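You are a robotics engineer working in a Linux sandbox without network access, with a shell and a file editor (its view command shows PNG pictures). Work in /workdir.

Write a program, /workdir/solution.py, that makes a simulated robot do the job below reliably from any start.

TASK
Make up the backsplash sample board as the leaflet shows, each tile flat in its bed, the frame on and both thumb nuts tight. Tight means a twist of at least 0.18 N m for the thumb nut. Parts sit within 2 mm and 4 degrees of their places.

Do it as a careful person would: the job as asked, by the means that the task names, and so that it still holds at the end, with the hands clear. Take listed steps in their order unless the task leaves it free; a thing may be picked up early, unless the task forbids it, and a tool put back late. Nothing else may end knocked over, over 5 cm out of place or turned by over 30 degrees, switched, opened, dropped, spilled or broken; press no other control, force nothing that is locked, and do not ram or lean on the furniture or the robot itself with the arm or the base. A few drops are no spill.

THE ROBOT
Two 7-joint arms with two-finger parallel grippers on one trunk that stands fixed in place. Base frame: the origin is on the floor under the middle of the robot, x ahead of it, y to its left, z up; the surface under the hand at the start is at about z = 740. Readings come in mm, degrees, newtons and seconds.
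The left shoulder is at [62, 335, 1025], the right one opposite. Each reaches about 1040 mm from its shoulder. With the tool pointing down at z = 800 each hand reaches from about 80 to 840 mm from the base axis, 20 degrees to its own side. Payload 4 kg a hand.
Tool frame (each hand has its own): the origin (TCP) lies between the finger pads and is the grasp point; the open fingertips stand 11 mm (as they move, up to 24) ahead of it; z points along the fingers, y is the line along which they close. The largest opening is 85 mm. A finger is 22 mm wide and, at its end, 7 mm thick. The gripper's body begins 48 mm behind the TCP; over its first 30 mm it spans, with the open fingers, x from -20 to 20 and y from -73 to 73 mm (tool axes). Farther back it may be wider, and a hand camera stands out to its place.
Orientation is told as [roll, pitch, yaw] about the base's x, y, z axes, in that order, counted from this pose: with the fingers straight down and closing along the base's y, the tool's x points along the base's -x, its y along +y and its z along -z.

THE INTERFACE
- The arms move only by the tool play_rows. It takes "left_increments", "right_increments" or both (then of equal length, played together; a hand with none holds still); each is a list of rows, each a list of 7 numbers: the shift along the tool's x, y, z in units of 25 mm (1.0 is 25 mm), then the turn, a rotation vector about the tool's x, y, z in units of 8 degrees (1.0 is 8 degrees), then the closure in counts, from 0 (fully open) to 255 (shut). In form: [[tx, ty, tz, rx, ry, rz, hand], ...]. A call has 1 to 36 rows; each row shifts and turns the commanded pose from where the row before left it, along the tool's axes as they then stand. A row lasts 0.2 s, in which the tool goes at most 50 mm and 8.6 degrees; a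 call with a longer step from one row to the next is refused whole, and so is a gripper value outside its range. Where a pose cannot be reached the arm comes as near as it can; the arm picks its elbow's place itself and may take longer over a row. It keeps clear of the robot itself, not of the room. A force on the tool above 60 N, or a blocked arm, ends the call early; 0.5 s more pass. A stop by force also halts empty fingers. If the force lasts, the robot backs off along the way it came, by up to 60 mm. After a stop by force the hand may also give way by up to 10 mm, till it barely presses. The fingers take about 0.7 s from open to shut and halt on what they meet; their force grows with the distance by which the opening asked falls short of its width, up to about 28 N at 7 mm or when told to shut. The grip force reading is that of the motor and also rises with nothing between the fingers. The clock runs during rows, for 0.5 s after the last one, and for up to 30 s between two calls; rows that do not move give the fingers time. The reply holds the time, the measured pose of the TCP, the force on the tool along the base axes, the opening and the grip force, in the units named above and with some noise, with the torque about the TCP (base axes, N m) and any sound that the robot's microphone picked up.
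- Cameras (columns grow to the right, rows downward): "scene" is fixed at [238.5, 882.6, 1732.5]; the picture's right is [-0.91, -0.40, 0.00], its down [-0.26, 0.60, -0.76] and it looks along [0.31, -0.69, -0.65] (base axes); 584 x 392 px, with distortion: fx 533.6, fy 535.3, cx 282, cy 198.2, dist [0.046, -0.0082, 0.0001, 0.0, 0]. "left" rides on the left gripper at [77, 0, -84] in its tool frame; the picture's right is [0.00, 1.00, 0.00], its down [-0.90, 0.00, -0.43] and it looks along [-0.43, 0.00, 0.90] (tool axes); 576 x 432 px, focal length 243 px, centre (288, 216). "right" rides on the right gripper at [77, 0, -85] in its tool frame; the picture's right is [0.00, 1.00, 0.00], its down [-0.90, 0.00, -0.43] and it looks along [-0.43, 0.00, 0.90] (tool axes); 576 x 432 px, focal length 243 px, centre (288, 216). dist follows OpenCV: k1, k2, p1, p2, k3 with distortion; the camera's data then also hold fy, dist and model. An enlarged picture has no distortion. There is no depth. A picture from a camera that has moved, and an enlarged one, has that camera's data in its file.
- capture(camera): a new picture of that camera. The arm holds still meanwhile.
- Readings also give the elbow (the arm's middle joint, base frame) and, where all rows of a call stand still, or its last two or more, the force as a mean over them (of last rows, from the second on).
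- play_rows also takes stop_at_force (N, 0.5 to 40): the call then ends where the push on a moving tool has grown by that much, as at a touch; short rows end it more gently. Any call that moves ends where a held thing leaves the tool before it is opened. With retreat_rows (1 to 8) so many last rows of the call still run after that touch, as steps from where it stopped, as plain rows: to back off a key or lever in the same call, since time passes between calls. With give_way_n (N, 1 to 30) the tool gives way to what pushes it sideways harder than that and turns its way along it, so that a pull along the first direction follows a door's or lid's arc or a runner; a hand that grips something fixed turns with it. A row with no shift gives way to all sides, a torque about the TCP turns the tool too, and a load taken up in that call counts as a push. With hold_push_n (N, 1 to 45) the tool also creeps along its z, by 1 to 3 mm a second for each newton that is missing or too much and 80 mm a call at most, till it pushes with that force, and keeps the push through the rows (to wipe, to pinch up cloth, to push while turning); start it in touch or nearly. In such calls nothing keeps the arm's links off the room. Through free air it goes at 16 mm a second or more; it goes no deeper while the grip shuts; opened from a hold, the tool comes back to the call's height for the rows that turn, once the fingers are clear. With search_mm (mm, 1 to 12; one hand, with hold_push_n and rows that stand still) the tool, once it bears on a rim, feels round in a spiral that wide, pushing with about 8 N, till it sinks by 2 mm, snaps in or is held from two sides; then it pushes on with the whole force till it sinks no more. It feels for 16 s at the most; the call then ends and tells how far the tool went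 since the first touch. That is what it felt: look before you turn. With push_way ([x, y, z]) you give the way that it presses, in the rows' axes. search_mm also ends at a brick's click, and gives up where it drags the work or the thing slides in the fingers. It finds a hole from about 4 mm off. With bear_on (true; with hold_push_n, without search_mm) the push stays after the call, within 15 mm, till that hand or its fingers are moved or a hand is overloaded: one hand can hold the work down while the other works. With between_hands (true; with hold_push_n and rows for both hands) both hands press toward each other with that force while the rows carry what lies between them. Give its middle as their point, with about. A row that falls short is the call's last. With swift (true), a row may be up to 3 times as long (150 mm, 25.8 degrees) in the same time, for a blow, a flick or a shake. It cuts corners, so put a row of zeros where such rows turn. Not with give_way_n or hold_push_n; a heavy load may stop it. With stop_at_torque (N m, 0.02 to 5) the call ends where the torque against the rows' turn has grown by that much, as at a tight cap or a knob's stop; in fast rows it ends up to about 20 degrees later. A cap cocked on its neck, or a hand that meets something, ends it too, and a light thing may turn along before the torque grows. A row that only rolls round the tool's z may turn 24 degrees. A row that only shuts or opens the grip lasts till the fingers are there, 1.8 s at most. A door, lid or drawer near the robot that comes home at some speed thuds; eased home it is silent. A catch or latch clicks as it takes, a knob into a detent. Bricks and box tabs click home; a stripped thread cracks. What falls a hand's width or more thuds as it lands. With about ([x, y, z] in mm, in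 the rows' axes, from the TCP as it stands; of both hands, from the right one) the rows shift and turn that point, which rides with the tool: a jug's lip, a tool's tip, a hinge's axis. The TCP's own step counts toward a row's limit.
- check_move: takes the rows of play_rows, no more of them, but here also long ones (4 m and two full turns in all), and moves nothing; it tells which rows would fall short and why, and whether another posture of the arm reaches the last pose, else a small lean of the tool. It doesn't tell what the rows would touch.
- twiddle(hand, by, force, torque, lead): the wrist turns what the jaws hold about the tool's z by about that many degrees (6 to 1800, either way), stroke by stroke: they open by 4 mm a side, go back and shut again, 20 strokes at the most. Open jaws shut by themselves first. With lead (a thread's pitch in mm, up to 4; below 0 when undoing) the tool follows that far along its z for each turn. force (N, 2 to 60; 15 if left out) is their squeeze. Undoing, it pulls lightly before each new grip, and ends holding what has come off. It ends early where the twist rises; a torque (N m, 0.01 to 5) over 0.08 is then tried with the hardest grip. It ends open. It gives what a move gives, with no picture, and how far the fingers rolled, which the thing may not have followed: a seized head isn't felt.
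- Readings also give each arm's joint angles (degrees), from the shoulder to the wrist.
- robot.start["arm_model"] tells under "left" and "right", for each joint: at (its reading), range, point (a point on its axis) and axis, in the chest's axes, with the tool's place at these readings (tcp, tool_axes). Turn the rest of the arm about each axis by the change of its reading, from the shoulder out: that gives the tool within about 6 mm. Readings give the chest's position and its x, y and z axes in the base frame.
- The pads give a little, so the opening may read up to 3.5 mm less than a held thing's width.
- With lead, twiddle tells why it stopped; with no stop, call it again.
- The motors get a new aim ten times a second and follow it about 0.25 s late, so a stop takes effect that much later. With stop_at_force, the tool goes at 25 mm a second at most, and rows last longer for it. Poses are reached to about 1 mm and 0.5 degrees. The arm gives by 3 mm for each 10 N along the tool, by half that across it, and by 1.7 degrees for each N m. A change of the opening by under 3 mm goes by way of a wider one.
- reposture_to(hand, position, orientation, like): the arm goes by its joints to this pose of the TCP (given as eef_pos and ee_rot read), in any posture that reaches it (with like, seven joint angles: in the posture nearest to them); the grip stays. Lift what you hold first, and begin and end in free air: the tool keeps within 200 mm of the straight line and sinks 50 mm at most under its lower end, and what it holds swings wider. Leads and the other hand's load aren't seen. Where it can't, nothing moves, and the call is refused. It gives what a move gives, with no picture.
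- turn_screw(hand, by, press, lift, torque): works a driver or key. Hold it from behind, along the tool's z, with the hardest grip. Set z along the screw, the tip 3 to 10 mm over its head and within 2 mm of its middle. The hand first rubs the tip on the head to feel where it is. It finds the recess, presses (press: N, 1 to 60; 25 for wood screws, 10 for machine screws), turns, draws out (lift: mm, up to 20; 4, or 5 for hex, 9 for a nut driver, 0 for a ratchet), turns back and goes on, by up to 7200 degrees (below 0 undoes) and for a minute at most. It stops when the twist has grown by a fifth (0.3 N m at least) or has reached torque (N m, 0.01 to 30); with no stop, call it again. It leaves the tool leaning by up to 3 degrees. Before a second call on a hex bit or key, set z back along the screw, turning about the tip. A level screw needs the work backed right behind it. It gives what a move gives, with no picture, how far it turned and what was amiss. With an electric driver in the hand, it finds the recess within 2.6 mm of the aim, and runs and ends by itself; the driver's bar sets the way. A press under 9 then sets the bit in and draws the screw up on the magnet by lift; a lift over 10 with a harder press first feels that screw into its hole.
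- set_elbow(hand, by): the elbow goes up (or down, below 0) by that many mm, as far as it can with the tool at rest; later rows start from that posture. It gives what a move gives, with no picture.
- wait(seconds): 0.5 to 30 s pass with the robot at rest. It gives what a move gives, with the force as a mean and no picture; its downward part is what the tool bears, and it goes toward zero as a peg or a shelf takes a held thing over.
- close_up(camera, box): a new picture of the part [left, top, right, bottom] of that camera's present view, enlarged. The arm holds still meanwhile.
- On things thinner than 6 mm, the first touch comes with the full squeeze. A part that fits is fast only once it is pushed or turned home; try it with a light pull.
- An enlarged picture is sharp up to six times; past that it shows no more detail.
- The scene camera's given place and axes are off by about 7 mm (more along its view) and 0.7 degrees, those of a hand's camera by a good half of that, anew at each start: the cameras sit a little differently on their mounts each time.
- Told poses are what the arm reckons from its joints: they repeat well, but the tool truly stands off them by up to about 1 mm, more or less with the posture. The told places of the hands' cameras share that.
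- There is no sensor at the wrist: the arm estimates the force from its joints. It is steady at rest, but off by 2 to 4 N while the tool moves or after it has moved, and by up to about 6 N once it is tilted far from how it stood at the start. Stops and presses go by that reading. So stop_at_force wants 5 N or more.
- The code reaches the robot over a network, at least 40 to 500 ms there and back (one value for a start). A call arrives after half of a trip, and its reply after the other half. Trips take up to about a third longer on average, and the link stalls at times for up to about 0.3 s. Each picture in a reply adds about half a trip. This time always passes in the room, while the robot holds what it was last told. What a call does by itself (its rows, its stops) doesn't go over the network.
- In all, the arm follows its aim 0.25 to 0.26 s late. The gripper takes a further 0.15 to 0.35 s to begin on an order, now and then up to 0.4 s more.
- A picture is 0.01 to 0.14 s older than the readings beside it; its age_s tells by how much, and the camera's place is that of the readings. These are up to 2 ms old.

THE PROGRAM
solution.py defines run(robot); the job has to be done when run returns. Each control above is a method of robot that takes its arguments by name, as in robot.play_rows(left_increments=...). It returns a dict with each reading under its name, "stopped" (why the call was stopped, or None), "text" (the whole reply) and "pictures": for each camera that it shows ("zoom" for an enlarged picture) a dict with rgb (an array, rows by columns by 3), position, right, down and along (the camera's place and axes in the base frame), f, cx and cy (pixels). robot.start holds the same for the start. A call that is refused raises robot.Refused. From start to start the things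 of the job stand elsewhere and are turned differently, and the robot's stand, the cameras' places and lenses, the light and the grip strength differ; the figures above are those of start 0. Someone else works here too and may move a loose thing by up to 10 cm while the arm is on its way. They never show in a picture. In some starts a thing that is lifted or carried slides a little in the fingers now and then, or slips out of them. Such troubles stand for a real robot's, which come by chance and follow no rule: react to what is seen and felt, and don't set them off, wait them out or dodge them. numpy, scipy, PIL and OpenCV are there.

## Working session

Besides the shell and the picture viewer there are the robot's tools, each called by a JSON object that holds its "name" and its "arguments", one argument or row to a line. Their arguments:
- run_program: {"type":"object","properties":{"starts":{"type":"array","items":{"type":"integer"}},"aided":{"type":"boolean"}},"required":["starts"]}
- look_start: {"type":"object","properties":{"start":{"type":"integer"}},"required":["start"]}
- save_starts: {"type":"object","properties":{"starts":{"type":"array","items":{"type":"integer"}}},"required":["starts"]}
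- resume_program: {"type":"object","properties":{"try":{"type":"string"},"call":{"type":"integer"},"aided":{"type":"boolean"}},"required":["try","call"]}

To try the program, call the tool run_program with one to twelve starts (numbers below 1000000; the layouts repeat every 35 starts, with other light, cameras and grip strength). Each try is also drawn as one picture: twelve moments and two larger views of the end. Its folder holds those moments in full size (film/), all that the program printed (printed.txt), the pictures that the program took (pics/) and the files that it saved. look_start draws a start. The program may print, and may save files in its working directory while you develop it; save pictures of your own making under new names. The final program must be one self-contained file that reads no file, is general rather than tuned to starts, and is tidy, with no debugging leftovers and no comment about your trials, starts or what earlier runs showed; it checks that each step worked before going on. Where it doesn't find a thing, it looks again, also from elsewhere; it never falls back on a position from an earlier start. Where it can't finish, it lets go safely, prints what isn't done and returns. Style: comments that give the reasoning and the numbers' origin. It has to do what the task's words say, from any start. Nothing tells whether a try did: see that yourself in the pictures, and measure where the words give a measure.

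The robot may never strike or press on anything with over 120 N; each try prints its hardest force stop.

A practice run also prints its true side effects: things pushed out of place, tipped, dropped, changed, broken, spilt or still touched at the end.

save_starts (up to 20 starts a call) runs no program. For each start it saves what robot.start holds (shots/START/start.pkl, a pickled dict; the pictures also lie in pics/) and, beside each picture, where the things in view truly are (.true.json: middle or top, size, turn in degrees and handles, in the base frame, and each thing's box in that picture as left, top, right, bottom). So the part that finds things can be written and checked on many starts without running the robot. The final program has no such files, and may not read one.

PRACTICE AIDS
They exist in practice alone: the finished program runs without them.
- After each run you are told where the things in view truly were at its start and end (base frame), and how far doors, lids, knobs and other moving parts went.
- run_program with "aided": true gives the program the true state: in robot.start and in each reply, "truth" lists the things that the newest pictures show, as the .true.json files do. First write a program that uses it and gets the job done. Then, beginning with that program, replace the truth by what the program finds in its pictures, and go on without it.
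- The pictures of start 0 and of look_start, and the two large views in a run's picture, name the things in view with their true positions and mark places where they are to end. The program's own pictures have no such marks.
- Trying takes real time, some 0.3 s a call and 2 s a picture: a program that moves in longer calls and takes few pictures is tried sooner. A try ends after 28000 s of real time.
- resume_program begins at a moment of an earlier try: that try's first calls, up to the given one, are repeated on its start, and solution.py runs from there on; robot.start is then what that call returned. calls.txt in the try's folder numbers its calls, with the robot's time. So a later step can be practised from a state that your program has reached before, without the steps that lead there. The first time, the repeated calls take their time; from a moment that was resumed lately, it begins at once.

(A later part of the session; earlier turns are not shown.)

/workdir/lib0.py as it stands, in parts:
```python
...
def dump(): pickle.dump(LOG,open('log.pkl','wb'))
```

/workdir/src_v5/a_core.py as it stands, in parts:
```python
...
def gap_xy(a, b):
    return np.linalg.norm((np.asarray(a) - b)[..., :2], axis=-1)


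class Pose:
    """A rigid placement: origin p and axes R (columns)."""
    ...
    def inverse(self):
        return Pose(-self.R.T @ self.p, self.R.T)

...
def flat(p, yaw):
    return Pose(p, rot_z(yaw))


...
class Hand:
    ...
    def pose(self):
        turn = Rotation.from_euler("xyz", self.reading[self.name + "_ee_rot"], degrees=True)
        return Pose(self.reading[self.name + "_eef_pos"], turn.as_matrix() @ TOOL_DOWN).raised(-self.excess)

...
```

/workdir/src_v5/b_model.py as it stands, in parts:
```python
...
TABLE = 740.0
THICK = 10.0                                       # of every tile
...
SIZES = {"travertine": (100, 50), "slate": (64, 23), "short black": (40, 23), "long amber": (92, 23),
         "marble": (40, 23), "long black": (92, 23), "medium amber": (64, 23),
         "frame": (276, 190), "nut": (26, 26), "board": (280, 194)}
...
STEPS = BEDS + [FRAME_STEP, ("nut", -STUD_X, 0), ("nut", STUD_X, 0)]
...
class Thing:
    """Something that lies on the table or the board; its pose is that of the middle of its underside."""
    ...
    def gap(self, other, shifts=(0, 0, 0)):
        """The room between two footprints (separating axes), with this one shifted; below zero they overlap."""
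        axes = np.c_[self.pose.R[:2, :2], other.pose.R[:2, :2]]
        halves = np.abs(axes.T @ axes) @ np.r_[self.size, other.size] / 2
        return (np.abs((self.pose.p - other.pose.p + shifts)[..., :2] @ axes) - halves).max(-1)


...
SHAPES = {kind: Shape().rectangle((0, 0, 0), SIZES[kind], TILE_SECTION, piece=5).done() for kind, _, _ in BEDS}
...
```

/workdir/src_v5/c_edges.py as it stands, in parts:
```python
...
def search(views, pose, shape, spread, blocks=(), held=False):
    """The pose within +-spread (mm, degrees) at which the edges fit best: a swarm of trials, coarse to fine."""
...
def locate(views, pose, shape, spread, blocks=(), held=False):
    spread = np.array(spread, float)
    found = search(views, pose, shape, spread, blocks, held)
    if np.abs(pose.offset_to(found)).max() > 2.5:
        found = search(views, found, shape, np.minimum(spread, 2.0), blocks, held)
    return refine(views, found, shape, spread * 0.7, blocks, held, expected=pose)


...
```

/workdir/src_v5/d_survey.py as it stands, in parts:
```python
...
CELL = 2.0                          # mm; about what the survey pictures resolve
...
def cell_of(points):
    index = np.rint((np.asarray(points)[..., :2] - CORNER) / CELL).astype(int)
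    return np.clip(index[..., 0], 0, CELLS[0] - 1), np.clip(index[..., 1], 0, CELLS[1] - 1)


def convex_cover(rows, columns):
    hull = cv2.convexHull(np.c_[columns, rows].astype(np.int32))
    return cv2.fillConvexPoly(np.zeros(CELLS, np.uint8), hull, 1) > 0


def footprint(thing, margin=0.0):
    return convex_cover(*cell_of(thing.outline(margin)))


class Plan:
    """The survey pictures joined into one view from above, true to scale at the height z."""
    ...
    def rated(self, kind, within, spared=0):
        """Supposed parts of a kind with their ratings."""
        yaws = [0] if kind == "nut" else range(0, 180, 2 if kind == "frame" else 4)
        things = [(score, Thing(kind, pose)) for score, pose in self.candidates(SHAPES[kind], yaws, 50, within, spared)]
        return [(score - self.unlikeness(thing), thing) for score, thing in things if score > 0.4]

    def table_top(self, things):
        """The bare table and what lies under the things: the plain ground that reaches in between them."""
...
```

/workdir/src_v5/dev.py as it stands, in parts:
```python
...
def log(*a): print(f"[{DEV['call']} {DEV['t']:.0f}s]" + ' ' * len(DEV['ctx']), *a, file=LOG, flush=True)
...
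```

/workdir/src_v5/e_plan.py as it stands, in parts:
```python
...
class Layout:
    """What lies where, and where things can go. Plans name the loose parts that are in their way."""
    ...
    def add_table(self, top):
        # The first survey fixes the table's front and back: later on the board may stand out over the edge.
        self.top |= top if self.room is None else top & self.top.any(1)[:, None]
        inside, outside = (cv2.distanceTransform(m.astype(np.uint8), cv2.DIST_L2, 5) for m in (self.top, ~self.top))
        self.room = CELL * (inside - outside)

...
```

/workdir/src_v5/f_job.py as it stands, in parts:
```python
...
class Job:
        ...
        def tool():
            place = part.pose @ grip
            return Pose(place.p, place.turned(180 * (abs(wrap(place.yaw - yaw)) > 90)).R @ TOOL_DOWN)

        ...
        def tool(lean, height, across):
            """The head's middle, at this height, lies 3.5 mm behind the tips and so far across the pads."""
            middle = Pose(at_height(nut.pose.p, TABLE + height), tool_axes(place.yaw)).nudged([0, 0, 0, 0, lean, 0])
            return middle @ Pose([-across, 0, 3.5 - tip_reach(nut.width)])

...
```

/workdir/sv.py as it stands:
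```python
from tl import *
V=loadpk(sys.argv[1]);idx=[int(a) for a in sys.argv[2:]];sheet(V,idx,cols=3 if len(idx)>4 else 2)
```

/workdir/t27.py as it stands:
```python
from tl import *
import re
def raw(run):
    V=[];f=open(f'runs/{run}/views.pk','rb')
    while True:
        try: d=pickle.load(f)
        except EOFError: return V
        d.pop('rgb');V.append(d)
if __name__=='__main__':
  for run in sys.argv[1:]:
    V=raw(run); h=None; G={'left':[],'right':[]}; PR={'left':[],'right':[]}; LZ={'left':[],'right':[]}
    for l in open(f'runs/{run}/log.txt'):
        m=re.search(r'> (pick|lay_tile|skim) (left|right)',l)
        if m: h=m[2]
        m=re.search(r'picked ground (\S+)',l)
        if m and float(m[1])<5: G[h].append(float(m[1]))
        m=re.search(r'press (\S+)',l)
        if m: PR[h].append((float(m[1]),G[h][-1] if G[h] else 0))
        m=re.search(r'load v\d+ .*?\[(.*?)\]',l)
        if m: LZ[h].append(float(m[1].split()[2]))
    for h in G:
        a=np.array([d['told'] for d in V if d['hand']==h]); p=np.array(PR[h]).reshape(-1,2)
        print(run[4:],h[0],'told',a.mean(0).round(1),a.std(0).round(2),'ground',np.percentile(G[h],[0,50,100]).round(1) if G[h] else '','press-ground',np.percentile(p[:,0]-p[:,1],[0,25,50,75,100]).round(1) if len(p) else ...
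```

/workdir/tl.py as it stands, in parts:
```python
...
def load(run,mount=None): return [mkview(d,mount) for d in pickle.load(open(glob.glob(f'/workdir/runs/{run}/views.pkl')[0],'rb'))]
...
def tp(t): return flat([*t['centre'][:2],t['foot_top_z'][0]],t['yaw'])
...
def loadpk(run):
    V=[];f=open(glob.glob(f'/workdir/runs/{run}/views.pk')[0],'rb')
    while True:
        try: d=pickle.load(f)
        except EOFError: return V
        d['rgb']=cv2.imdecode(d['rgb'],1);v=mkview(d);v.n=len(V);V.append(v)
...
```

```bash
cd /workdir; grep -n -B16 -A14 -E "TROUBLE the right arm stopped in row 8" runs/022_start32/log.txt | cut -c1-330;  grep -n -B8 -A4 -E "TROUBLE the long amber is not in" runs/022_start32/log.txt | cut -c1-260; for s in 13 14 16 17 18 23 24 25 28 29 30 32; do echo -n "$s: $(grep -c '> skim' runs/022_start$s/log.txt)/$(grep -c '> rub' runs/022_start$s/log.txt)  "; done
```

```text
79-[249 496s]  > check_tile [slate,-70,13.50]
80-[253 498s]   fit board  [v46,v47] 6 [-0.54 -0.19 -0.91 -0.09  0.16 -0.05] s0.79 n154
81-[255 505s]   press -0.51
82-[258 510s]   press -0.31
83-[261 514s] TRUTH ('slate', -70, 13.5) [754.0, 764.0] 0 [ 0.2 -0.1]
84-[261 514s] > transfer right short black@[646, -374, 740]/176 [610.0, -90.0, 740.0] y-1.8 t0.0
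85-[261 514s]   > pick right short black@[646, -374, 740]/176 [0.0, 0.0, 0.0] y0.0 t0.0
86-[267 525s]    fit short black  [v48] 10 [7.33 1.97 0.03 0.01 0.05 3.97] s0.55 n18
87-[267 525s]    lean [v48] short black@[646, -374, 740]/176 [645.2, -378.8, 752.7] y179.9 t26.3 s0.73 n23
88-[267 525s]    TROUBLE the short black is not where it was seen
89-[267 525s] > let_go
90-[269 529s]  > survey
91-[285 558s] found board@[660, 134, 740]/-92 frame@[662, 398, 741]/6 travertine@[774, -290, 740]/144 travertine@[796, -168, 740]/108 long amber@[558, -94, 740]/88 medium amber@[524, 38, 740]/80 long black@[806, -48, 740]/84 short black@[548, -460, 740]/12 marble@[694, -212, 740]/8 nut@[514, 214, 736]/0 nut@[658, 560, 736]/0
92-[285 558s] > transfer right short black@[548, -460, 740]/12 [610.0, -90.0, 740.0] y-1.8 t0.0
93-[285 558s]   > pick right short black@[548, -460, 740]/12 [0.0, 0.0, 0.0] y0.0 t0.0
94-[288 573s]    ! play_rows [548.8, -460.0, 833.8] 33.3 stopped in row 8 (right hand): the force on the tool passed its limit at 60 N (the readings are from after the stop); the commanded pose is now the me stops so far: 1, the hardest at 60 N
95:[288 573s]    TROUBLE the right arm stopped in row 8 (right hand): the force on the tool passed its limit at 60 N (the readings are from after the stop); the commanded pose is now the measured one
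96-[288 573s] > let_go
97-[289 574s]  ! play_rows [548.9, -460.2, 835.0] 43.2  stops so far: 1, the hardest at 60 N
98-[290 576s]  ! play_rows [548.9, -460.6, 879.6] 43.2  stops so far: 1, the hardest at 60 N
99-[290 576s]  > survey
100-[291 581s]   ! play_rows [675.9, -332.6, 1090.9] 84.7  stops so far: 1, the hardest at 60 N
101-[293 584s]   ! play_rows [675.3, -643.2, 1090.3] 84.7  stops so far: 1, the hardest at 60 N
102-[295 587s]   ! play_rows [480.9, -519.4, 1001.4] 84.7  stops so far: 1, the hardest at 60 N
103-[297 595s]   ! play_rows [674.0, -32.9, 1089.9] 84.3  stops so far: 1, the hardest at 60 N
104-[299 598s]   ! play_rows [675.1, 247.0, 1090.4] 84.3  stops so far: 1, the hardest at 60 N
105-[301 601s]   ! play_rows [674.6, 527.0, 1090.3] 84.3  stops so far: 1, the hardest at 60 N
106-[302 601s] found board@[660, 132, 740]/-92 frame@[662, 398, 741]/6 travertine@[774, -290, 740]/144 travertine@[794, -170, 740]/112 long amber@[558, -94, 740]/88 medium amber@[524, 38, 740]/80 long black@[806, -48, 740]/84 short black@[532, 146, 740]/0 marble@[694, -212, 740]/4 nut@[514, 214, 736]/0 nut@[658, 560, 736]/0
107-[302 601s]  > pick left short black@[532, 146, 740]/0 [0.0, 0.0, 0.0] y0.0 t0.0
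108-[303 612s]   ! play_rows [532.2, 146.0, 805.6] 33.7  stops so far: 1, the hardest at 60 N
109-[304 612s]   fit short black  [v59] 10 [-1.92 -1.94 -2.61  0.03 -0.17  0.63] s1.00 n40
153-[342 665s]   ! play_rows [558.9, -94.1, 781.6] 32.6  stops so far: 1, the hardest at 60 N
154-[343 667s]    ! play_rows [557.9, -94.8, 780.9] 32.6  stops so far: 1, the hardest at 60 N
155-[344 670s]    ! play_rows [557.9, -94.2, 763.0] 33.3 stopped in row 12 (left hand): the force on the tool changed by as much as was asked; the commanded pose now lies on the row's line, as far along as t stops so far: 1, the hardest at 60 N
156-[345 671s]   ! play_rows [557.8, -94.3, 765.6] 32.6  stops so far: 1, the hardest at 60 N
157-[346 672s]   ! play_rows [557.7, -94.3, 765.4] 22.8  stops so far: 1, the hardest at 60 N
158-[346 672s] picked ground -0.32 o 22.8 held [ 0.    0.   25.72] j [45.8, 62.7, 14.1, 55.1, -14.2, 63.4, -119.6]
159-[346 672s] > lay_tile left [long amber,56,13.50]
160-[347 674s]  ! play_rows [558.2, -94.7, 791.6] 0.0  stops so far: 1, the hardest at 60 N
161:[347 674s]  TROUBLE the long amber is not in the fingers
162-[347 674s] > let_go
163-[348 676s]  ! play_rows [558.1, -94.7, 791.6] 9.9  stops so far: 1, the hardest at 60 N
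164-[349 678s]  ! play_rows [558.2, -93.7, 837.0] 9.9  stops so far: 1, the hardest at 60 N
165-[349 678s]  > survey
13: 1/1  14: 0/0  16: 0/0  17: 0/0  18: 0/0  23: 0/0  24: 0/0  25: 0/0  28: 0/0  29: 0/0  30: 0/0  32: 0/0  
```

```bash
cd /workdir; cat > t29.py <<'E'
from t27 import *
# report every loose thing that moved between consecutive views, by truth
for run in sys.argv[1:]:
    V=raw(run); seen={}; print('==',run)
    prev=None
    for i,d in enumerate(V[:40]):
        T=d['truth'] or []
        for t in T:
            key=(t['name'],t['size'][0]); c=np.array(t['centre'])
            old=seen.setdefault(key,[])
            if not any(np.linalg.norm(c-o)<4 for o in old):
                if i>4 and c[2]<750: print(i,d['call'],d['tag'],key,c,t['yaw'])
                old.append(c)
E
python3 t29.py 022_start{23,25,30,18,28} | cut -c1-150; grep -E "found|transfer|slide" runs/022_start18/log.txt | head -8 | cut -c1-420;  grep -E "found|transfer|slide" runs/022_start32/log.txt | head -4 | cut -c1-500
```

```text
== 022_start23
12 45 survey/survey ('medium glass strip', 64.0) [521. -19. 745.] -101.0
18 76 pull_board ('medium glass strip', 64.0) [ 569. -190.  745.] -90.0
== 022_start25
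12 51 transfer/pick/pick ('long glass strip', 92.0) [ 650. -360.  745.] 71.0
13 63 survey/survey ('medium glass strip', 64.0) [526. -22. 745.] -66.0
19 91 pull_board ('medium glass strip', 64.0) [ 519. -150.  745.] -79.0
26 129 transfer/pick/pick ('thumb nut', 26.0) [540. 261. 747.] -9.0
27 145 pick/pick ('travertine tile', 100.0) [531. 161. 745.] -82.0
== 022_start30
12 46 survey/survey ('medium glass strip', 64.0) [ 531. -134.  745.] -119.0
18 74 transfer/pick/pick ('medium glass strip', 64.0) [ 580. -330.  745.] -113.0
19 88 pull_board ('short glass strip', 40.0) [ 701. -299.  745.] -113.0
26 121 slide ('sample frame', 276.0) [746. 264. 744.] -4.0
28 142 pick/pick ('travertine tile', 100.0) [561. 141. 745.] -79.0
35 191 slide ('travertine tile', 100.0) [ 746. -331.  745.] -98.0
== 022_start18
12 53 pull_board ('medium glass strip', 64.0) [ 540. -187.  745.] 92.0
18 75 transfer/pick/pick ('medium glass strip', 64.0) [ 519. -209.  745.] 92.0
25 110 transfer/pick/pick ('medium glass strip', 64.0) [ 660. -249.  745.] 127.0
26 127 transfer/pick/pick ('short glass strip', 40.0) [ 610. -359.  745.] 127.0
27 144 pick/pick ('travertine tile', 100.0) [ 551. -160.  745.] 7.0
== 022_start28
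21 89 pull_board ('long glass strip', 92.0) [ 641. -369.  745.] -33.0
[34 77s] found board@[682, 33, 740]/-88 frame@[654, 326, 741]/8 travertine@[690, -186, 740]/144 travertine@[820, -324, 740]/100 travertine@[798, -196, 740]/100 travertine@[698, -322, 740]/16 long amber@[536, -310, 740]/108 medium amber@[524, 42, 740]/60 long black@[600, -274, 740]/88 short black@[584, -152, 740]/124 marble@[622, -412, 740]/12 nut@[512, 474, 736]/0 nut@[730, 482, 736]/0 slate@[544, -408, 740]/60
[34 77s] > transfer right medium amber@[524, 42, 740]/60 [540.0, -190.0, 740.0] y-88.1 t0.0
[73 153s]  found board@[616, 38, 740]/-83 frame@[654, 326, 741]/8 travertine@[820, -324, 740]/100 travertine@[696, -322, 740]/16 travertine@[798, -196, 740]/100 travertine@[690, -184, 740]/140 long amber@[536, -310, 740]/108 medium amber@[540, -188, 740]/92 long black@[600, -274, 740]/88 short black@[582, -148, 740]/132 marble@[622, -412, 740]/12 nut@[514, 474, 736]/0 nut@[732, 482, 736]/0 slate@[544, -406, 740]/60
[73 153s] > transfer right medium amber@[540, -188, 740]/92 [660.0, -250.0, 740.0] y-52.7 t0.0
[94 193s] found board@[616, 38, 740]/-83 frame@[654, 324, 741]/8 travertine@[692, -184, 740]/144 travertine@[798, -196, 740]/100 travertine@[698, -322, 740]/16 travertine@[822, -324, 740]/100 long amber@[536, -308, 740]/108 medium amber@[520, -212, 740]/92 long black@[600, -272, 740]/88 short black@[582, -150, 740]/124 marble@[622, -414, 740]/12 nut@[514, 472, 736]/0 nut@[732, 482, 736]/0 slate@[544, -408, 740]/60
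[94 193s] > transfer right medium amber@[520, -212, 740]/92 [660.0, -250.0, 740.0] y-52.7 t0.0
[107 225s] > transfer right short black@[582, -150, 740]/124 [610.0, -360.0, 740.0] y-52.7 t0.0
[122 249s] > transfer right travertine@[692, -184, 740]/144 [550.0, -160.0, 740.0] y7.3 t0.0
[33 85s] found board@[669, 120, 740]/-92 frame@[662, 398, 741]/6 travertine@[774, -290, 740]/144 travertine@[632, -100, 740]/92 travertine@[796, -168, 740]/108 travertine@[580, -222, 740]/124 long amber@[560, -94, 740]/88 medium amber@[524, 38, 740]/80 long black@[806, -48, 740]/84 short black@[532, 142, 740]/4 marble@[694, -212, 740]/4 nut@[514, 214, 736]/0 nut@[658, 560, 736]/0 slate@[502, -268, 740]/92
[58 140s]  found board@[660, 132, 740]/-92 frame@[662, 398, 741]/6 travertine@[774, -290, 740]/144 travertine@[632, -100, 740]/92 travertine@[794, -170, 740]/108 travertine@[580, -220, 740]/124 long amber@[558, -94, 740]/88 medium amber@[526, 38, 740]/80 long black@[806, -48, 740]/84 short black@[532, 146, 740]/0 marble@[694, -212, 740]/8 nut@[514, 214, 736]/0 nut@[658, 560, 736]/0 slate@[502, -266, 740]/96
[58 140s] > transfer right travertine@[632, -100, 740]/92 [620.0, -80.0, 740.0] y-91.7 t0.0
[107 252s] found board@[660, 132, 740]/-92 travertine@[716, 183, 757]/75 frame@[662, 398, 741]/6 travertine@[580, -220, 740]/124 travertine@[796, -168, 740]/108 travertine@[774, -290, 740]/144 long amber@[560, -94, 740]/88 medium amber@[524, 38, 740]/80 long black@[808, -50, 740]/84 short black@[646, -374, 740]/176 marble@[694, -212, 740]/4 nut@[658, 560, 736]/0 nut@[514, 214, 736]/0 slate@[500, -266, 740]/92
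```

```bash
cd /workdir; python3 sv.py 022_start32 0 1 2 3 4 48
```

```text
(no output)
```

View /workdir/pics/s.png

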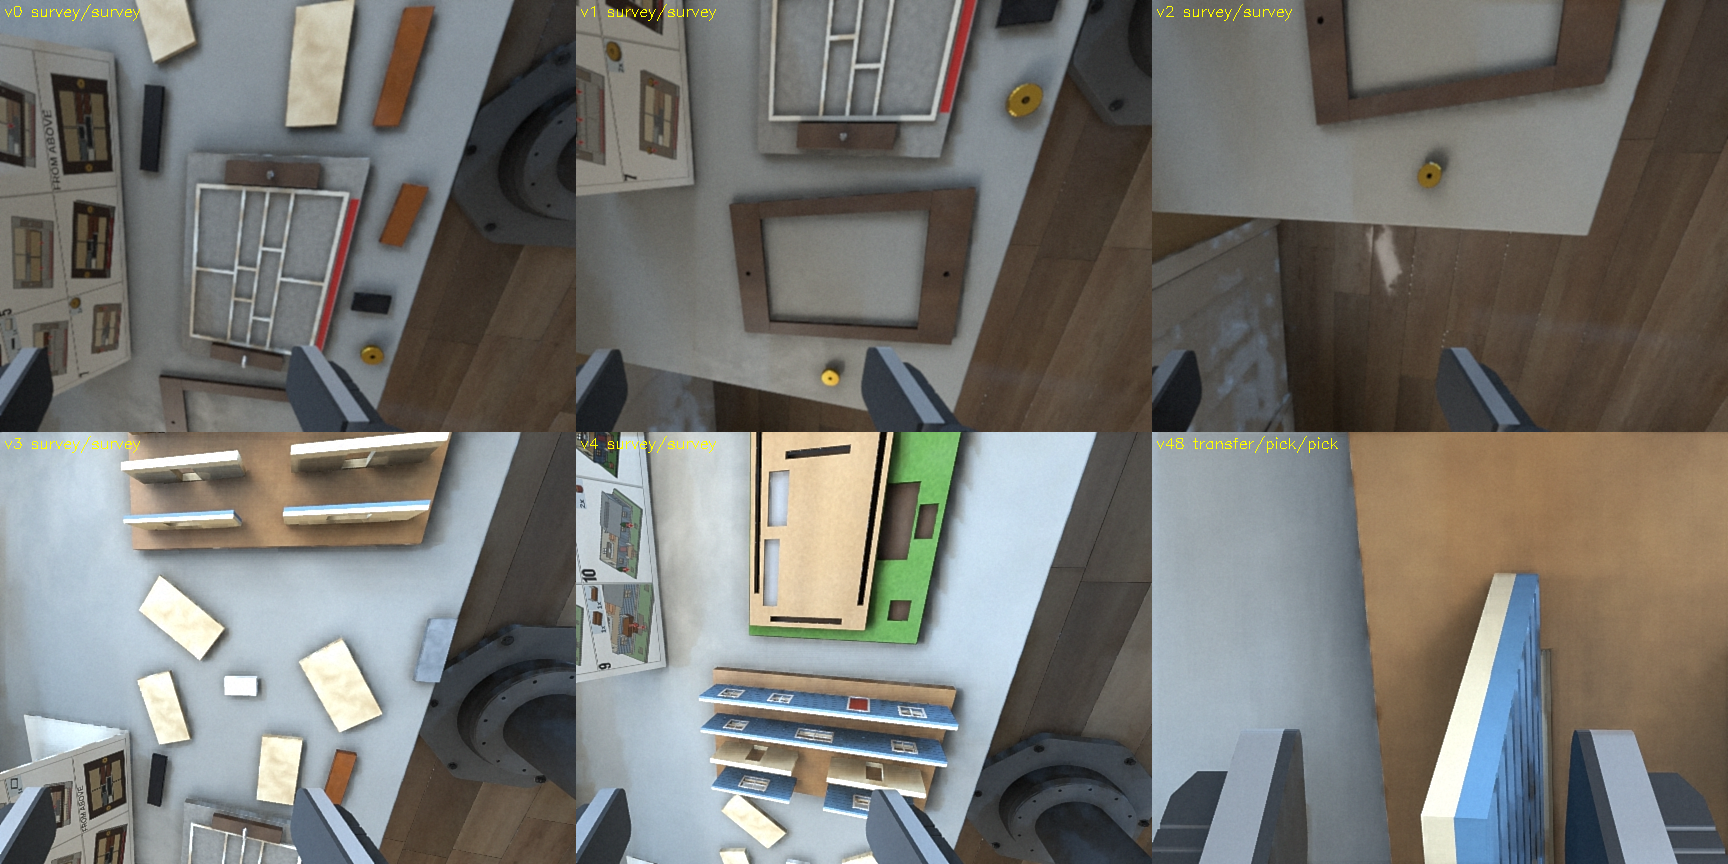

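```bash
cd /workdir; cat > t30.py <<'E'
from tl import *
from t27 import raw
# for every survey: ratings of the true parts and of the best false candidates
def kinds_of(t):
    n,l=t['name'],t['size'][0]
    if 'trav' in n: return ['travertine']
    for k in('frame','nut','slate','marble'):
        if k in n: return [k]
    if 'glass' in n: return {40:['short black'],64:['medium amber'],92:['long amber','long black']}[round(l)]
    return []
out=[]
for run in sys.argv[1:]:
    V=loadpk(run); mounts={v.d['hand']:v.tool.inverse()@v.camera for v in V}
    S=[v for v in V if v.tag.endswith('survey') and v.tool.p[2]>1080]
    lay=Layout([]); 
    for k in range(0,len(S),5):
        vs=S[k:k+5]; nxt=V[min(vs[-1].n+(7 if k==0 else 1),len(V)-1)].d
        for v in vs: v.camera=v.tool@mounts[v.d['hand']]
        T={}
        for v in vs:
            for t in v.d['truth'] or []: T[(t['name'],)+tuple(np.round(np.array(t['centre'])/6))]=t
        T=[t for t in T.values() if t['centre'][2]<749 and kinds_of(t)]
        board=Thing('board',Pose(*nxt['board'])); plan=Plan(vs,TABLE+THICK)
        ground=cv2.blur(plan.plain.astype(np.float32),(71,71)); within=(ground>.04)&~footprint(board)
        kinds={s[0] for s in STEPS if list(s) not in [list(x) for x in vs[0].d['done']]}
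        things=[Thing(kinds_of(t)[0],tp(t)) for t in T]
        if lay.room is None: lay.add_table(Plan(vs,TABLE).table_top(things+[board]))
        hull=convex_cover(*np.nonzero(lay.top)); outside=CELL*cv2.distanceTransform((~hull).astype(np.uint8),cv2.DIST_L2,5)
        for kind in kinds:
            for r,th in plan.rated(kind,within):
                c=cell_of(th.pose.p)
                true=any(kind in kinds_of(t) and gap_xy(t['centre'],th.pose.p)<9 for t in T)
                onpart=any(th.gap(o)<-5 for o in things+[board] if o.kind!='frame')
                # share of plain ground in a band round the part
                band=footprint(th,32)&~footprint(th,10)
                if true or not onpart: out.append((run,k//5,kind,true,r,ground[c],outside[c],lay.room[c],plan.plain[band].mean(),*th.pose.p[:2]))
pickle.dump(out,open(f'/tmp/r30_{sys.argv[1]}.pk','wb'))
E
(python3 t30.py 022_start{32,13,14,16,17,18,23,24,25,28,29,30} & python3 t30.py 020_start{1,3,4,7,8,9,10,11,12,19}; wait); python3 - <<'E'
import pickle,glob,numpy as np
R=sum([pickle.load(open(f,'rb')) for f in glob.glob('/tmp/r30_*.pk')],[])
def net(r): return r[4]-.4*max(.25-r[5],0)-.002*max(r[9]-900,0)
best={}
for r in R:
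    if r[3]:
        k=(r[0],r[1],r[2],round(r[9]/30),round(r[10]/30))
        if k not in best or best[k][4]<r[4]: best[k]=r
T=[r for r in best.values() if r[4]>.2]
f=lambda r:f'{r[0][4:]} s{r[1]} {r[2]:12s} net {net(r):.2f} ground {r[5]:.2f} out {r[6]:.0f} room {r[7]:.0f} band {r[8]:.2f} @{r[9]:.0f},{r[10]:.0f}'
print(len(T),'true; band pct',np.percentile([r[8] for r in T],[0,1,5,25,50]).round(2))
for r in sorted(T,key=net)[:22]: print(f(r))
print('false')
for r in sorted([r for r in R if not r[3]],key=lambda r:-net(r))[:30]: print(f(r))
E
```

```text
876 true; band pct [0.12 0.22 0.44 0.63 0.74]
start29 s1 short black  net 0.35 ground 0.46 out 0 room 22 band 0.45 @512,310
start32 s2 short black  net 0.44 ground 0.18 out 0 room 42 band 0.20 @532,144
start32 s3 short black  net 0.45 ground 0.20 out 0 room 42 band 0.22 @532,142
start13 s4 travertine   net 0.48 ground 0.59 out 0 room 44 band 0.91 @830,-414
start28 s2 marble       net 0.48 ground 0.54 out 0 room 44 band 0.85 @536,-440
start28 s1 marble       net 0.48 ground 0.61 out 0 room 44 band 0.88 @536,-438
start9 s0 marble       net 0.49 ground 0.25 out 0 room 4 band 0.46 @532,-416
start32 s0 short black  net 0.51 ground 0.21 out 0 room 42 band 0.22 @532,142
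start32 s1 medium amber net 0.51 ground 0.25 out 0 room 36 band 0.21 @526,38
start25 s3 slate        net 0.52 ground 0.67 out 0 room 34 band 0.94 @594,-448
start13 s2 marble       net 0.52 ground 0.65 out 0 room 122 band 0.91 @700,-336
start32 s4 medium amber net 0.53 ground 0.27 out 0 room 34 band 0.24 @524,38
start25 s2 slate        net 0.53 ground 0.64 out 0 room 34 band 0.91 @592,-448
start25 s0 slate        net 0.53 ground 0.74 out 0 room 34 band 0.98 @594,-448
start13 s4 marble       net 0.55 ground 0.86 out 0 room 122 band 0.97 @702,-336
start3 s2 frame        net 0.55 ground 0.69 out 0 room 137 band 0.73 @676,308
start7 s2 slate        net 0.56 ground 0.53 out 0 room 8 band 0.76 @558,-416
start1 s0 slate        net 0.56 ground 0.60 out 0 room 14 band 0.74 @804,-512
start28 s0 travertine   net 0.56 ground 0.55 out 0 room 56 band 0.84 @848,-484
start3 s0 frame        net 0.56 ground 0.71 out 0 room 135 band 0.80 @676,310
start1 s1 slate        net 0.56 ground 0.62 out 0 room 14 band 0.75 @804,-512
start12 s1 frame        net 0.57 ground 0.80 out 0 room 127 band 0.71 @694,342
false
start23 s1 frame        net 0.66 ground 0.80 out 0 room 198 band 0.53 @692,276
start23 s0 frame        net 0.64 ground 0.79 out 0 room 198 band 0.63 @690,276
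start17 s1 nut          net 0.63 ground 0.23 out 168 room -168 band 0.01 @640,-498
start23 s3 frame        net 0.63 ground 0.79 out 0 room 198 band 0.76 @690,276
start28 s0 frame        net 0.62 ground 0.92 out 0 room 186 band 0.80 @718,212
start28 s3 frame        net 0.61 ground 0.91 out 0 room 186 band 0.82 @718,212
start8 s1 long black   net 0.61 ground 0.18 out 572 room -572 band 0.05 @934,-798
start18 s2 frame        net 0.61 ground 0.86 out 0 room 166 band 0.53 @656,308
start11 s2 frame        net 0.60 ground 0.81 out 0 room 186 band 0.80 @682,314
start19 s2 frame        net 0.60 ground 0.87 out 0 room 160 band 0.52 @650,304
start23 s2 frame        net 0.60 ground 0.88 out 0 room 198 band 0.65 @692,276
start28 s1 frame        net 0.60 ground 0.82 out 0 room 186 band 0.83 @718,212
start23 s4 frame        net 0.60 ground 0.80 out 0 room 198 band 0.68 @690,276
start12 s0 slate        net 0.60 ground 0.29 out 117 room -118 band 0.34 @850,550
start29 s0 nut          net 0.59 ground 0.28 out 342 room -342 band 0.03 @612,-714
start29 s1 nut          net 0.59 ground 0.41 out 342 room -342 band 0.07 @612,-714
start17 s0 nut          net 0.59 ground 0.17 out 174 room -174 band 0.02 @640,-504
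start8 s2 nut          net 0.59 ground 0.17 out 176 room -176 band 0.01 @640,-402
start4 s0 short black  net 0.59 ground 0.19 out 54 room -54 band 0.21 @646,-476
start32 s3 nut          net 0.59 ground 0.16 out 182 room -182 band 0.01 @640,-504
start3 s0 nut          net 0.58 ground 0.28 out 304 room -304 band 0.05 @614,-716
start32 s4 nut          net 0.58 ground 0.14 out 178 room -178 band 0.00 @640,-500
start19 s1 frame        net 0.58 ground 0.87 out 0 room 160 band 0.45 @650,304
start19 s0 frame        net 0.58 ground 0.87 out 0 room 160 band 0.39 @650,304
start28 s2 frame        net 0.58 ground 0.87 out 0 room 186 band 0.78 @718,212
start14 s0 frame        net 0.58 ground 0.79 out 0 room 177 band 0.76 @696,274
start12 s1 nut          net 0.58 ground 0.40 out 282 room -282 band 0.06 @612,-714
start25 s1 marble       net 0.57 ground 0.68 out 68 room -68 band 0.68 @852,486
start18 s1 frame        net 0.57 ground 0.86 out 0 room 166 band 0.43 @656,308
start11 s1 long amber   net 0.57 ground 0.20 out 0 room -36 band 0.07 @876,-118
```

```bash
cd /workdir; cat > t31.py <<'E'
import pickle,glob,numpy as np,collections
R=sum([pickle.load(open(f,'rb')) for f in glob.glob('/tmp/r30_*.pk')],[])
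f=lambda r:f'{r[4]:.2f} g{r[5]:.2f} out{r[6]:.0f} room{r[7]:.0f} band{r[8]:.2f} @{r[9]:.0f},{r[10]:.0f}'
def ev(name,net,show=0):
    G=collections.defaultdict(lambda:({},[]))
    for r in R:
        if r[2]=='frame': continue
        T,F=G[r[:3]]
        if r[3]:
            k=[k for k in T if np.hypot(k[0]-r[9],k[1]-r[10])<25]; k=k[0] if k else (r[9],r[10])
            if k not in T or net(T[k])<net(r): T[k]=r
        else: F.append(r)
    M=[]
    for k,(T,F) in G.items():
        T=[t for t in T.values() if t[4]>.25]
        if T and F:
            t=min(T,key=net); x=max(F,key=net); M.append((net(t)-net(x),k,t,x))
    M.sort(key=lambda m:m[0])
    print(name,'first',np.round([m[0] for m in M if m[1][1]==0][:8],2),'later',np.round([m[0] for m in M if m[1][1]][:8],2),'low true',np.sort([net(m[2]) for m in M])[:6].round(2), 'false>0.45',sum(net(m[3])>.45 for m in M),len(M))
    for m in M[:show]: print('  ',round(m[0],2),m[1],f(m[2]),' | ',f(m[3]))
back=lambda r:.002*max(r[9]-900,0)
ev('old',lambda r:r[4]-.4*max(.25-r[5],0)-back(r)-.15*(r[1]>0 and r[7]<-100),8)
for a,b in((.25,.6),(.25,1),(.35,.6),(.5,.4)):
  ev(f'band{a},{b}',lambda r:r[4]-b*max(a-r[8],0)-back(r)-.15*(r[1]>0)*min(r[6]/30,1),10 if (a,b)==(.25,.6) else 0)
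E
python3 t31.py
```

```text
old first [0.09 0.09 0.1  0.12 0.13 0.14 0.15 0.2 ] later [-0.12 -0.    0.02  0.03  0.05  0.07  0.12  0.16] low true [0.35 0.44 0.45 0.48 0.48 0.48] false>0.45 148 544
   -0.12 ('022_start32', 2, 'short black') 0.47 g0.18 out0 room42 band0.20 @532,144  |  0.56 g0.31 out52 room-52 band0.29 @646,-374
   -0.0 ('022_start32', 3, 'short black') 0.47 g0.20 out0 room42 band0.22 @532,142  |  0.45 g0.28 out0 room-34 band0.15 @880,-96
   0.02 ('022_start13', 4, 'marble') 0.55 g0.86 out0 room122 band0.97 @702,-336  |  0.53 g0.63 out54 room-54 band0.58 @854,488
   0.03 ('022_start29', 1, 'short black') 0.35 g0.46 out0 room22 band0.45 @512,310  |  0.40 g0.08 out0 room-58 band0.01 @906,-16
   0.05 ('022_start28', 2, 'marble') 0.48 g0.54 out0 room44 band0.85 @536,-440  |  0.44 g0.23 out0 room-34 band0.18 @882,-52
   0.07 ('022_start13', 1, 'marble') 0.64 g0.62 out0 room122 band0.88 @702,-336  |  0.57 g0.61 out52 room-52 band0.56 @854,486
   0.09 ('022_start32', 0, 'short black') 0.53 g0.21 out0 room42 band0.22 @532,142  |  0.50 g0.05 out0 room-56 band0.00 @898,-36
   0.09 ('020_start4', 0, 'short black') 0.68 g0.58 out0 room57 band0.77 @784,-120  |  0.61 g0.19 out54 room-54 band0.21 @646,-476
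band0.25,0.6 first [0.07 0.08 0.09 0.1  0.12 0.13 0.15 0.16] later [0.03 0.06 0.08 0.08 0.09 0.15 0.17 0.18] low true [0.35 0.44 0.45 0.48 0.48 0.48] false>0.45 71 544
   0.03 ('022_start32', 2, 'short black') 0.47 g0.18 out0 room42 band0.20 @532,144  |  0.56 g0.31 out52 room-52 band0.29 @646,-374
   0.06 ('022_start32', 3, 'short black') 0.47 g0.20 out0 room42 band0.22 @532,142  |  0.45 g0.28 out0 room-34 band0.15 @880,-96
   0.07 ('022_start30', 0, 'travertine') 0.59 g0.51 out0 room40 band0.91 @658,-454  |  0.54 g0.05 out0 room-67 band0.23 @904,-38
   0.08 ('022_start29', 1, 'short black') 0.35 g0.46 out0 room22 band0.45 @512,310  |  0.42 g0.14 out186 room-186 band0.25 @544,-558
   0.08 ('022_start28', 2, 'marble') 0.48 g0.54 out0 room44 band0.85 @536,-440  |  0.44 g0.23 out0 room-34 band0.18 @882,-52
   0.08 ('022_start32', 0, 'short black') 0.53 g0.21 out0 room42 band0.22 @532,142  |  0.43 g0.16 out136 room-136 band0.28 @546,-458
   0.09 ('020_start4', 0, 'short black') 0.68 g0.58 out0 room57 band0.77 @784,-120  |  0.61 g0.19 out54 room-54 band0.21 @646,-476
   0.09 ('022_start13', 4, 'travertine') 0.48 g0.59 out0 room44 band0.91 @830,-414  |  0.51 g0.05 out0 room-56 band0.16 @936,-134
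   0.1 ('020_start12', 0, 'slate') 0.69 g0.44 out0 room37 band0.56 @528,-392  |  0.60 g0.29 out117 room-118 band0.34 @850,550
   0.12 ('022_start28', 0, 'travertine') 0.56 g0.55 out0 room56 band0.84 @848,-484  |  0.47 g0.31 out0 room-28 band0.43 @914,-330
band0.25,1 first [0.07 0.08 0.1  0.11 0.12 0.13 0.15 0.18] later [0.01 0.08 0.09 0.11 0.13 0.17 0.18 0.19] low true [0.35 0.42 0.44 0.48 0.48 0.48] false>0.45 49 544
band0.35,0.6 first [0.07 0.11 0.12 0.13 0.13 0.15 0.15 0.2 ] later [-0.02  0.06  0.14  0.14  0.15  0.17  0.19  0.21] low true [0.35 0.38 0.39 0.43 0.45 0.46] false>0.45 36 544
band0.5,0.4 first [0.08 0.12 0.15 0.16 0.16 0.17 0.18 0.2 ] later [0.01 0.05 0.13 0.17 0.17 0.18 0.18 0.19] low true [0.32 0.35 0.35 0.4  0.41 0.42] false>0.45 18 544
```

```bash
cd /workdir; grep -h -A1 -E "> (pick|slide)" runs/02[02]_start*/log.txt | grep -E " fit " | sed -E 's/.*fit ([a-z ]+) +\[v.* s([0-9.]+) n([0-9]+)/\2 \3 \1/' | sort -n | awk '{a[NR]=$0} END{print NR; for(i=1;i<=24;i++)print a[i]}' | paste -sd'|'; grep -H -A2 -E "> (pick|slide)" runs/02[02]_start*/log.txt | grep -E " fit .* s0\.[4-7]" -A1 | cut -c6-170 | head -50
```

```text
480|0.00 0 marble |0.22 8 nut |0.38 25 travertine |0.41 37 travertine |0.43 28 travertine |0.43 38 travertine |0.47 28 slate |0.50 36 travertine |0.50 36 travertine |0.50 39 travertine |0.52 34 travertine |0.55 18 short black |0.59 34 slate |0.62 51 slate |0.62 60 slate |0.64 28 long amber |0.66 52 slate |0.66 52 slate |0.68 47 travertine |0.68 67 travertine |0.69 49 slate |0.69 50 medium amber |0.71 72 travertine |0.71 72 travertine 
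020_start1/log.txt-[143 264s]  fit slate  [v30] 10 [ 1.26 -0.42 -1.39 -0.09  0.37  0.25] s0.62 n60
020_start1/log.txt-[143 264s]  lean [v30] slate@[804, -512, 740]/140 [802.6, -511.3, 737.6] y140.1 t3.6 s0.97 n61

020_start1/log.txt-[485 783s]   fit upturned  [v92] 10 [-1.95 -1.02  1.84 -0.07 -0.37  0.  ] s0.46 n24


020_start1/log.txt-[518 1009s]    fit upturned  [v97] 10 [-1.25 -3.44  3.31  0.22 -0.26 -0.  ] s0.44 n23


020_start1/log.txt-[535 1040s]   fit upturned  [v98] 10 [ 0.59  0.03  4.12 -0.07  0.07  0.  ] s0.46 n24


020_start10/log.txt-[656 1370s]   fit upturned  [v114] 10 [-1.64 -0.3   0.7   0.1  -0.35  0.  ] s0.48 n25


020_start10/log.txt-[683 1603s]   fit upturned  [v119] 10 [-0.19 -1.99  1.15  0.08 -0.22 -0.  ] s0.50 n26


020_start11/log.txt-[642 1191s]   fit upturned  [v112] 10 [ 0.48 -0.12  3.15  0.16 -0.27  0.  ] s0.48 n25


020_start11/log.txt-[671 1419s]  fit upturned  [v117] 10 [-0.24  0.88  2.31  0.04 -0.05  0.  ] s0.52 n27


020_start11/log.txt-[683 1440s]   fit upturned  [v119] 10 [-0.62  0.19  2.46  0.01 -0.37  0.  ] s0.52 n27


020_start12/log.txt-[178 367s]   fit travertine  [v30] 10 [ 1.45  0.49 -0.77 -0.07  0.23 -0.99] s0.77 n68
020_start12/log.txt-[183 376s] picked ground -0.3 o 50.1 held [ 0.   0.  22.2] j [7.6, 64.4, 13.0, 51.6, -12.9, 65.2, -81.6]

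020_start12/log.txt-[611 1305s]   fit upturned  [v99] 10 [-0.63 -1.65  2.31  0.01 -0.04 -0.  ] s0.42 n22


020_start13/log.txt-[102 238s]   fit travertine  [v24] 10 [ 0.35  1.56 -1.13 -0.14  0.14 -0.2 ] s0.77 n66
020_start13/log.txt-[108 247s] picked ground 2.2 o 50.0 held [ 0.   0.  21.9] j [12.4, 58.2, 7.8, 65.3, -8.0, 57.0, -88.0]

020_start13/log.txt-[165 378s]  fit travertine  [v42] 10 [ 2.72  6.17  2.81  0.11 -0.07  3.29] s0.52 n34
020_start13/log.txt-[165 378s]  lean [v42] travertine@[684, -131, 756]/99 [684.1, -131.0, 755.5] y99.4 t6.8 s1.00 n97

020_start13/log.txt-[175 396s]   fit travertine  [v44] 10 [ 1.89  3.19  0.09  0.13 -0.11  0.68] s0.43 n28
020_start13/log.txt-[175 396s]   lean [v44] travertine@[693, -141, 755]/99 [692.1, -141.5, 755.1] y99.4 t6.6 s0.88 n62

020_start13/log.txt-[680 1392s]   fit travertine  [v138] 10 [-0.85 -2.38  1.17  0.11  0.66 -0.36] s0.68 n47
020_start13/log.txt-[680 1392s]   lean [v138] travertine@[597, -76, 751]/91 [599.5, -78.0, 759.2] y90.7 t0.4 s0.84 n57

020_start13/log.txt-[711 1463s]   fit travertine  [v147] 10 [ 6.44  8.78 -0.09  0.02 -0.16  0.15] s0.50 n36
020_start13/log.txt-[711 1463s]   lean [v147] travertine@[656, 29, 759]/90 [655.4, 26.3, 760.2] y90.7 t0.5 s0.86 n56

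020_start14/log.txt-[64 150s]    fit travertine  [v17] 10 [ 2.25  1.83 -1.22 -0.02 -0.34 -1.2 ] s0.71 n72
020_start14/log.txt-[64 150s]    lean [v17] travertine@[664, -154, 740]/80 [662.8, -152.0, 737.4] y78.8 t0.9 s0.98 n73
```

```bash
cd /workdir; cat > t32.py <<'E'
from tl import *
import re
out=[]
for run in sys.argv[1:]:
    V=loadpk(run); L=open(f'runs/{run}/log.txt').read().split('\n')
    for a,b in zip(L,L[1:]):
        m=re.search(r'> (pick|slide) \w+ ([a-z ]+)@\[(\S+), (\S+), (\S+)\]/(\S+)',a); n=re.search(r'fit .*\[v(\d+)\].* s(\S+) n',b)
        if not(m and n) or float(n[2])>0.85: continue
        k=m[2]; p=flat([float(m[3]),float(m[4]),740],float(m[6])); v=V[int(n[1])]
        true=[t for t in v.d['truth'] if abs(t['size'][0]-SIZES[k][0])<1.5 and gap_xy(t['centre'],p.p)<12 and t['centre'][2]<748]
        turn={"nut":0,"frame":4}.get(k,9); r=[]
        for z,t in((2,.4),(3.5,.4),(3.5,1),(5,1)):
            f=locate([v],p,SHAPES[k],(10,10,z,t,t,turn)); r.append(f'{f.support:.2f}/{f.count:2d} z{f.pose.p[2]-740:4.1f}'+(f' e{gap_xy(true[0]["centre"],f.pose.p):.1f}' if true else ''))
        print(n[2],run[2:],m[1],f'{k:12s}',bool(true),*r,sep=' | ')
E
(python3 t32.py 022_start{32,13,14,16,17,18,23,24,25,28,29,30} >/tmp/a1 & python3 t32.py 020_start{1,3,4,7,8,9,10,11,12,19} > /tmp/a2; wait); cat /tmp/a1 /tmp/a2 | sort | head -40
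```

```text
0.00 | 0_start8 | pick | marble       | False | 0.00/ 0 z 0.0 | 0.00/ 0 z 0.0 | 0.00/ 0 z 0.0 | 0.00/ 0 z 0.0
0.41 | 2_start13 | pick | travertine   | False | 0.41/37 z-0.1 | 0.43/37 z-0.5 | 0.43/37 z-0.8 | 0.43/37 z-1.5
0.43 | 2_start13 | pick | travertine   | False | 0.43/38 z-1.4 | 0.45/39 z-1.4 | 0.43/37 z-1.5 | 0.43/37 z-1.5
0.47 | 2_start23 | pick | slate        | False | 0.47/28 z 0.4 | 0.47/28 z 1.5 | 0.47/34 z 2.5 | 0.44/34 z 4.6
0.50 | 0_start7 | pick | travertine   | False | 0.41/42 z 2.5 | 0.41/42 z 4.5 | 0.38/41 z 4.7 | 0.46/40 z 5.1
0.50 | 2_start32 | pick | travertine   | False | 0.50/39 z 0.4 | 0.50/37 z 1.2 | 0.50/43 z 1.4 | 0.50/45 z 2.9
0.55 | 2_start32 | pick | short black  | False | 0.55/18 z 0.0 | 0.55/18 z 0.0 | 0.59/20 z-0.1 | 0.59/20 z-0.1
0.59 | 2_start18 | pick | slate        | True | 0.59/34 z-2.2 e0.1 | 0.88/41 z-5.9 e2.6 | 0.88/46 z-5.6 e1.8 | 0.84/38 z-6.2 e2.8
0.62 | 0_start1 | slide | slate        | True | 0.62/60 z-1.4 e0.3 | 0.66/61 z-1.4 e0.3 | 0.69/64 z-1.1 e0.4 | 0.75/66 z-1.0 e0.4
0.66 | 2_start14 | pick | slate        | True | 0.66/52 z-1.1 e1.1 | 0.66/52 z-1.1 e1.1 | 0.88/46 z-5.6 e0.5 | 0.66/52 z-0.9 e1.2
0.66 | 2_start32 | pick | slate        | True | 0.66/52 z-1.8 e0.4 | 0.88/47 z-7.0 e1.3 | 0.88/47 z-7.0 e1.3 | 0.88/47 z-7.0 e1.3
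0.68 | 2_start32 | pick | travertine   | True | 0.98/75 z-2.6 e1.4 | 0.98/75 z-2.6 e1.4 | 0.98/75 z-2.6 e1.4 | 0.98/75 z-2.6 e1.4
0.69 | 0_start7 | pick | slate        | True | 0.56/33 z-0.8 e0.7 | 0.69/49 z-0.2 e0.3 | 0.66/48 z 0.0 e0.3 | 0.66/48 z 0.0 e0.3
0.69 | 2_start24 | pick | medium amber | True | 0.69/50 z-1.5 e1.1 | 0.72/51 z-1.6 e1.1 | 0.69/50 z-1.3 e1.1 | 0.75/52 z-1.4 e1.1
0.71 | 2_start14 | pick | travertine   | True | 0.71/72 z-1.4 e0.4 | 0.71/72 z-1.5 e0.4 | 0.73/73 z-1.4 e0.4 | 0.73/73 z-1.5 e0.4
0.72 | 2_start16 | pick | slate        | True | 0.72/45 z-0.3 e1.4 | 0.75/55 z-0.7 e0.6 | 0.75/55 z-0.7 e0.6 | 1.00/44 z-5.8 e3.9
0.72 | 2_start18 | pick | nut          | True | 0.72/26 z-1.2 e1.5 | 0.75/27 z-1.2 e1.5 | 0.75/27 z-1.2 e1.6 | 0.75/27 z-1.3 e1.6
0.72 | 2_start25 | pick | slate        | True | 0.72/55 z-1.0 e0.6 | 0.72/55 z-1.0 e0.6 | 0.72/55 z-0.9 e0.6 | 0.72/55 z-0.9 e0.6
0.72 | 2_start30 | pick | slate        | True | 0.72/51 z-1.3 e0.8 | 0.72/51 z-1.3 e0.8 | 0.78/41 z-5.4 e2.7 | 0.75/52 z-1.2 e0.8
0.73 | 0_start19 | pick | travertine   | True | 0.73/69 z-1.1 e1.1 | 0.73/69 z-1.1 e1.1 | 0.73/69 z-1.1 e1.1 | 0.73/69 z-1.1 e1.1
0.73 | 0_start19 | slide | marble       | True | 0.73/35 z-1.0 e1.7 | 0.73/35 z-1.0 e1.7 | 0.73/34 z-1.0 e1.7 | 0.73/35 z-1.0 e1.7
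0.73 | 2_start14 | pick | travertine   | True | 1.00/74 z-2.4 e0.6 | 1.00/74 z-2.4 e0.6 | 0.71/69 z-0.9 e0.1 | 0.71/69 z-0.9 e0.1
0.73 | 2_start30 | pick | travertine   | True | 0.91/69 z-2.8 e1.4 | 0.91/69 z-2.8 e1.4 | 0.91/69 z-2.9 e1.4 | 0.91/69 z-2.9 e1.4
0.75 | 0_start19 | pick | travertine   | True | 0.75/75 z-1.4 e1.4 | 0.75/75 z-1.4 e1.4 | 0.77/76 z-1.4 e1.4 | 0.75/75 z-1.4 e1.4
0.75 | 0_start4 | slide | travertine   | True | 0.75/52 z-0.8 e0.6 | 0.75/53 z-0.8 e0.6 | 0.86/55 z-1.2 e0.6 | 0.89/58 z-1.2 e0.6
0.75 | 0_start7 | slide | nut          | True | 0.75/27 z-1.2 e0.5 | 0.75/27 z 1.5 e1.0 | 0.83/30 z 0.7 e0.6 | 0.83/30 z 0.7 e0.6
0.75 | 2_start18 | pick | travertine   | True | 0.62/60 z-2.9 e2.4 | 0.75/72 z-3.6 e1.5 | 0.75/73 z-3.6 e1.5 | 0.75/73 z-3.6 e1.5
0.75 | 2_start23 | pick | travertine   | True | 0.75/75 z-0.9 e0.7 | 0.75/75 z-0.9 e0.7 | 0.98/75 z-2.2 e0.5 | 0.98/75 z-2.2 e0.5
0.75 | 2_start30 | slide | travertine   | True | 0.75/52 z-1.5 e1.5 | 0.77/53 z-1.5 e1.5 | 0.77/52 z-1.6 e1.5 | 0.79/58 z-1.4 e1.4
0.77 | 0_start12 | pick | travertine   | True | 0.77/68 z-0.8 e0.7 | 0.77/68 z-0.8 e0.7 | 0.80/70 z-0.8 e0.7 | 0.77/68 z-0.7 e0.7
0.77 | 0_start19 | slide | marble       | True | 0.77/35 z-0.9 e2.2 | 0.73/34 z-0.9 e2.2 | 0.73/34 z-0.9 e2.3 | 0.77/35 z-0.9 e2.3
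0.78 | 0_start4 | pick | slate        | True | 0.78/53 z-2.1 e1.0 | 0.78/53 z-2.1 e1.1 | 0.78/53 z-2.0 e1.0 | 0.94/39 z-6.8 e3.4
0.78 | 2_start13 | pick | slate        | True | 0.78/57 z-1.6 e2.6 | 0.78/57 z-1.6 e2.6 | 0.81/58 z-1.7 e2.6 | 0.81/58 z-1.7 e2.6
0.78 | 2_start18 | pick | slate        | True | 0.78/52 z-1.3 e0.4 | 0.78/52 z-1.4 e0.4 | 0.78/52 z-1.3 e0.3 | 0.78/52 z-1.3 e0.3
0.79 | 0_start7 | slide | travertine   | True | 0.79/78 z-0.9 e0.6 | 0.79/78 z-0.9 e0.6 | 0.98/76 z-1.7 e0.9 | 0.98/76 z-1.7 e0.9
0.79 | 0_start8 | pick | travertine   | True | 0.79/76 z-0.9 e1.9 | 0.79/76 z-0.9 e1.9 | 0.79/77 z-0.9 e1.9 | 0.95/74 z-2.0 e2.3
0.79 | 2_start13 | pick | travertine   | True | 0.80/74 z-1.4 e1.6 | 0.79/73 z-1.4 e1.6 | 0.79/73 z-1.4 e1.6 | 0.79/73 z-1.4 e1.6
0.79 | 2_start16 | slide | travertine   | True | 0.79/55 z-1.0 e1.1 | 0.79/55 z-1.0 e1.1 | 0.88/66 z-1.1 e1.1 | 0.80/64 z-1.5 e1.1
0.80 | 0_start9 | pick | travertine   | True | 0.80/59 z-1.2 e0.8 | 0.79/58 z-1.2 e0.8 | 0.79/58 z-1.1 e0.8 | 0.79/58 z-1.1 e0.8
0.80 | 2_start14 | pick | travertine   | True | 0.80/73 z-1.5 e1.1 | 0.80/73 z-1.5 e1.1 | 0.80/73 z-1.5 e1.0 | 0.82/74 z-1.5 e1.1
```

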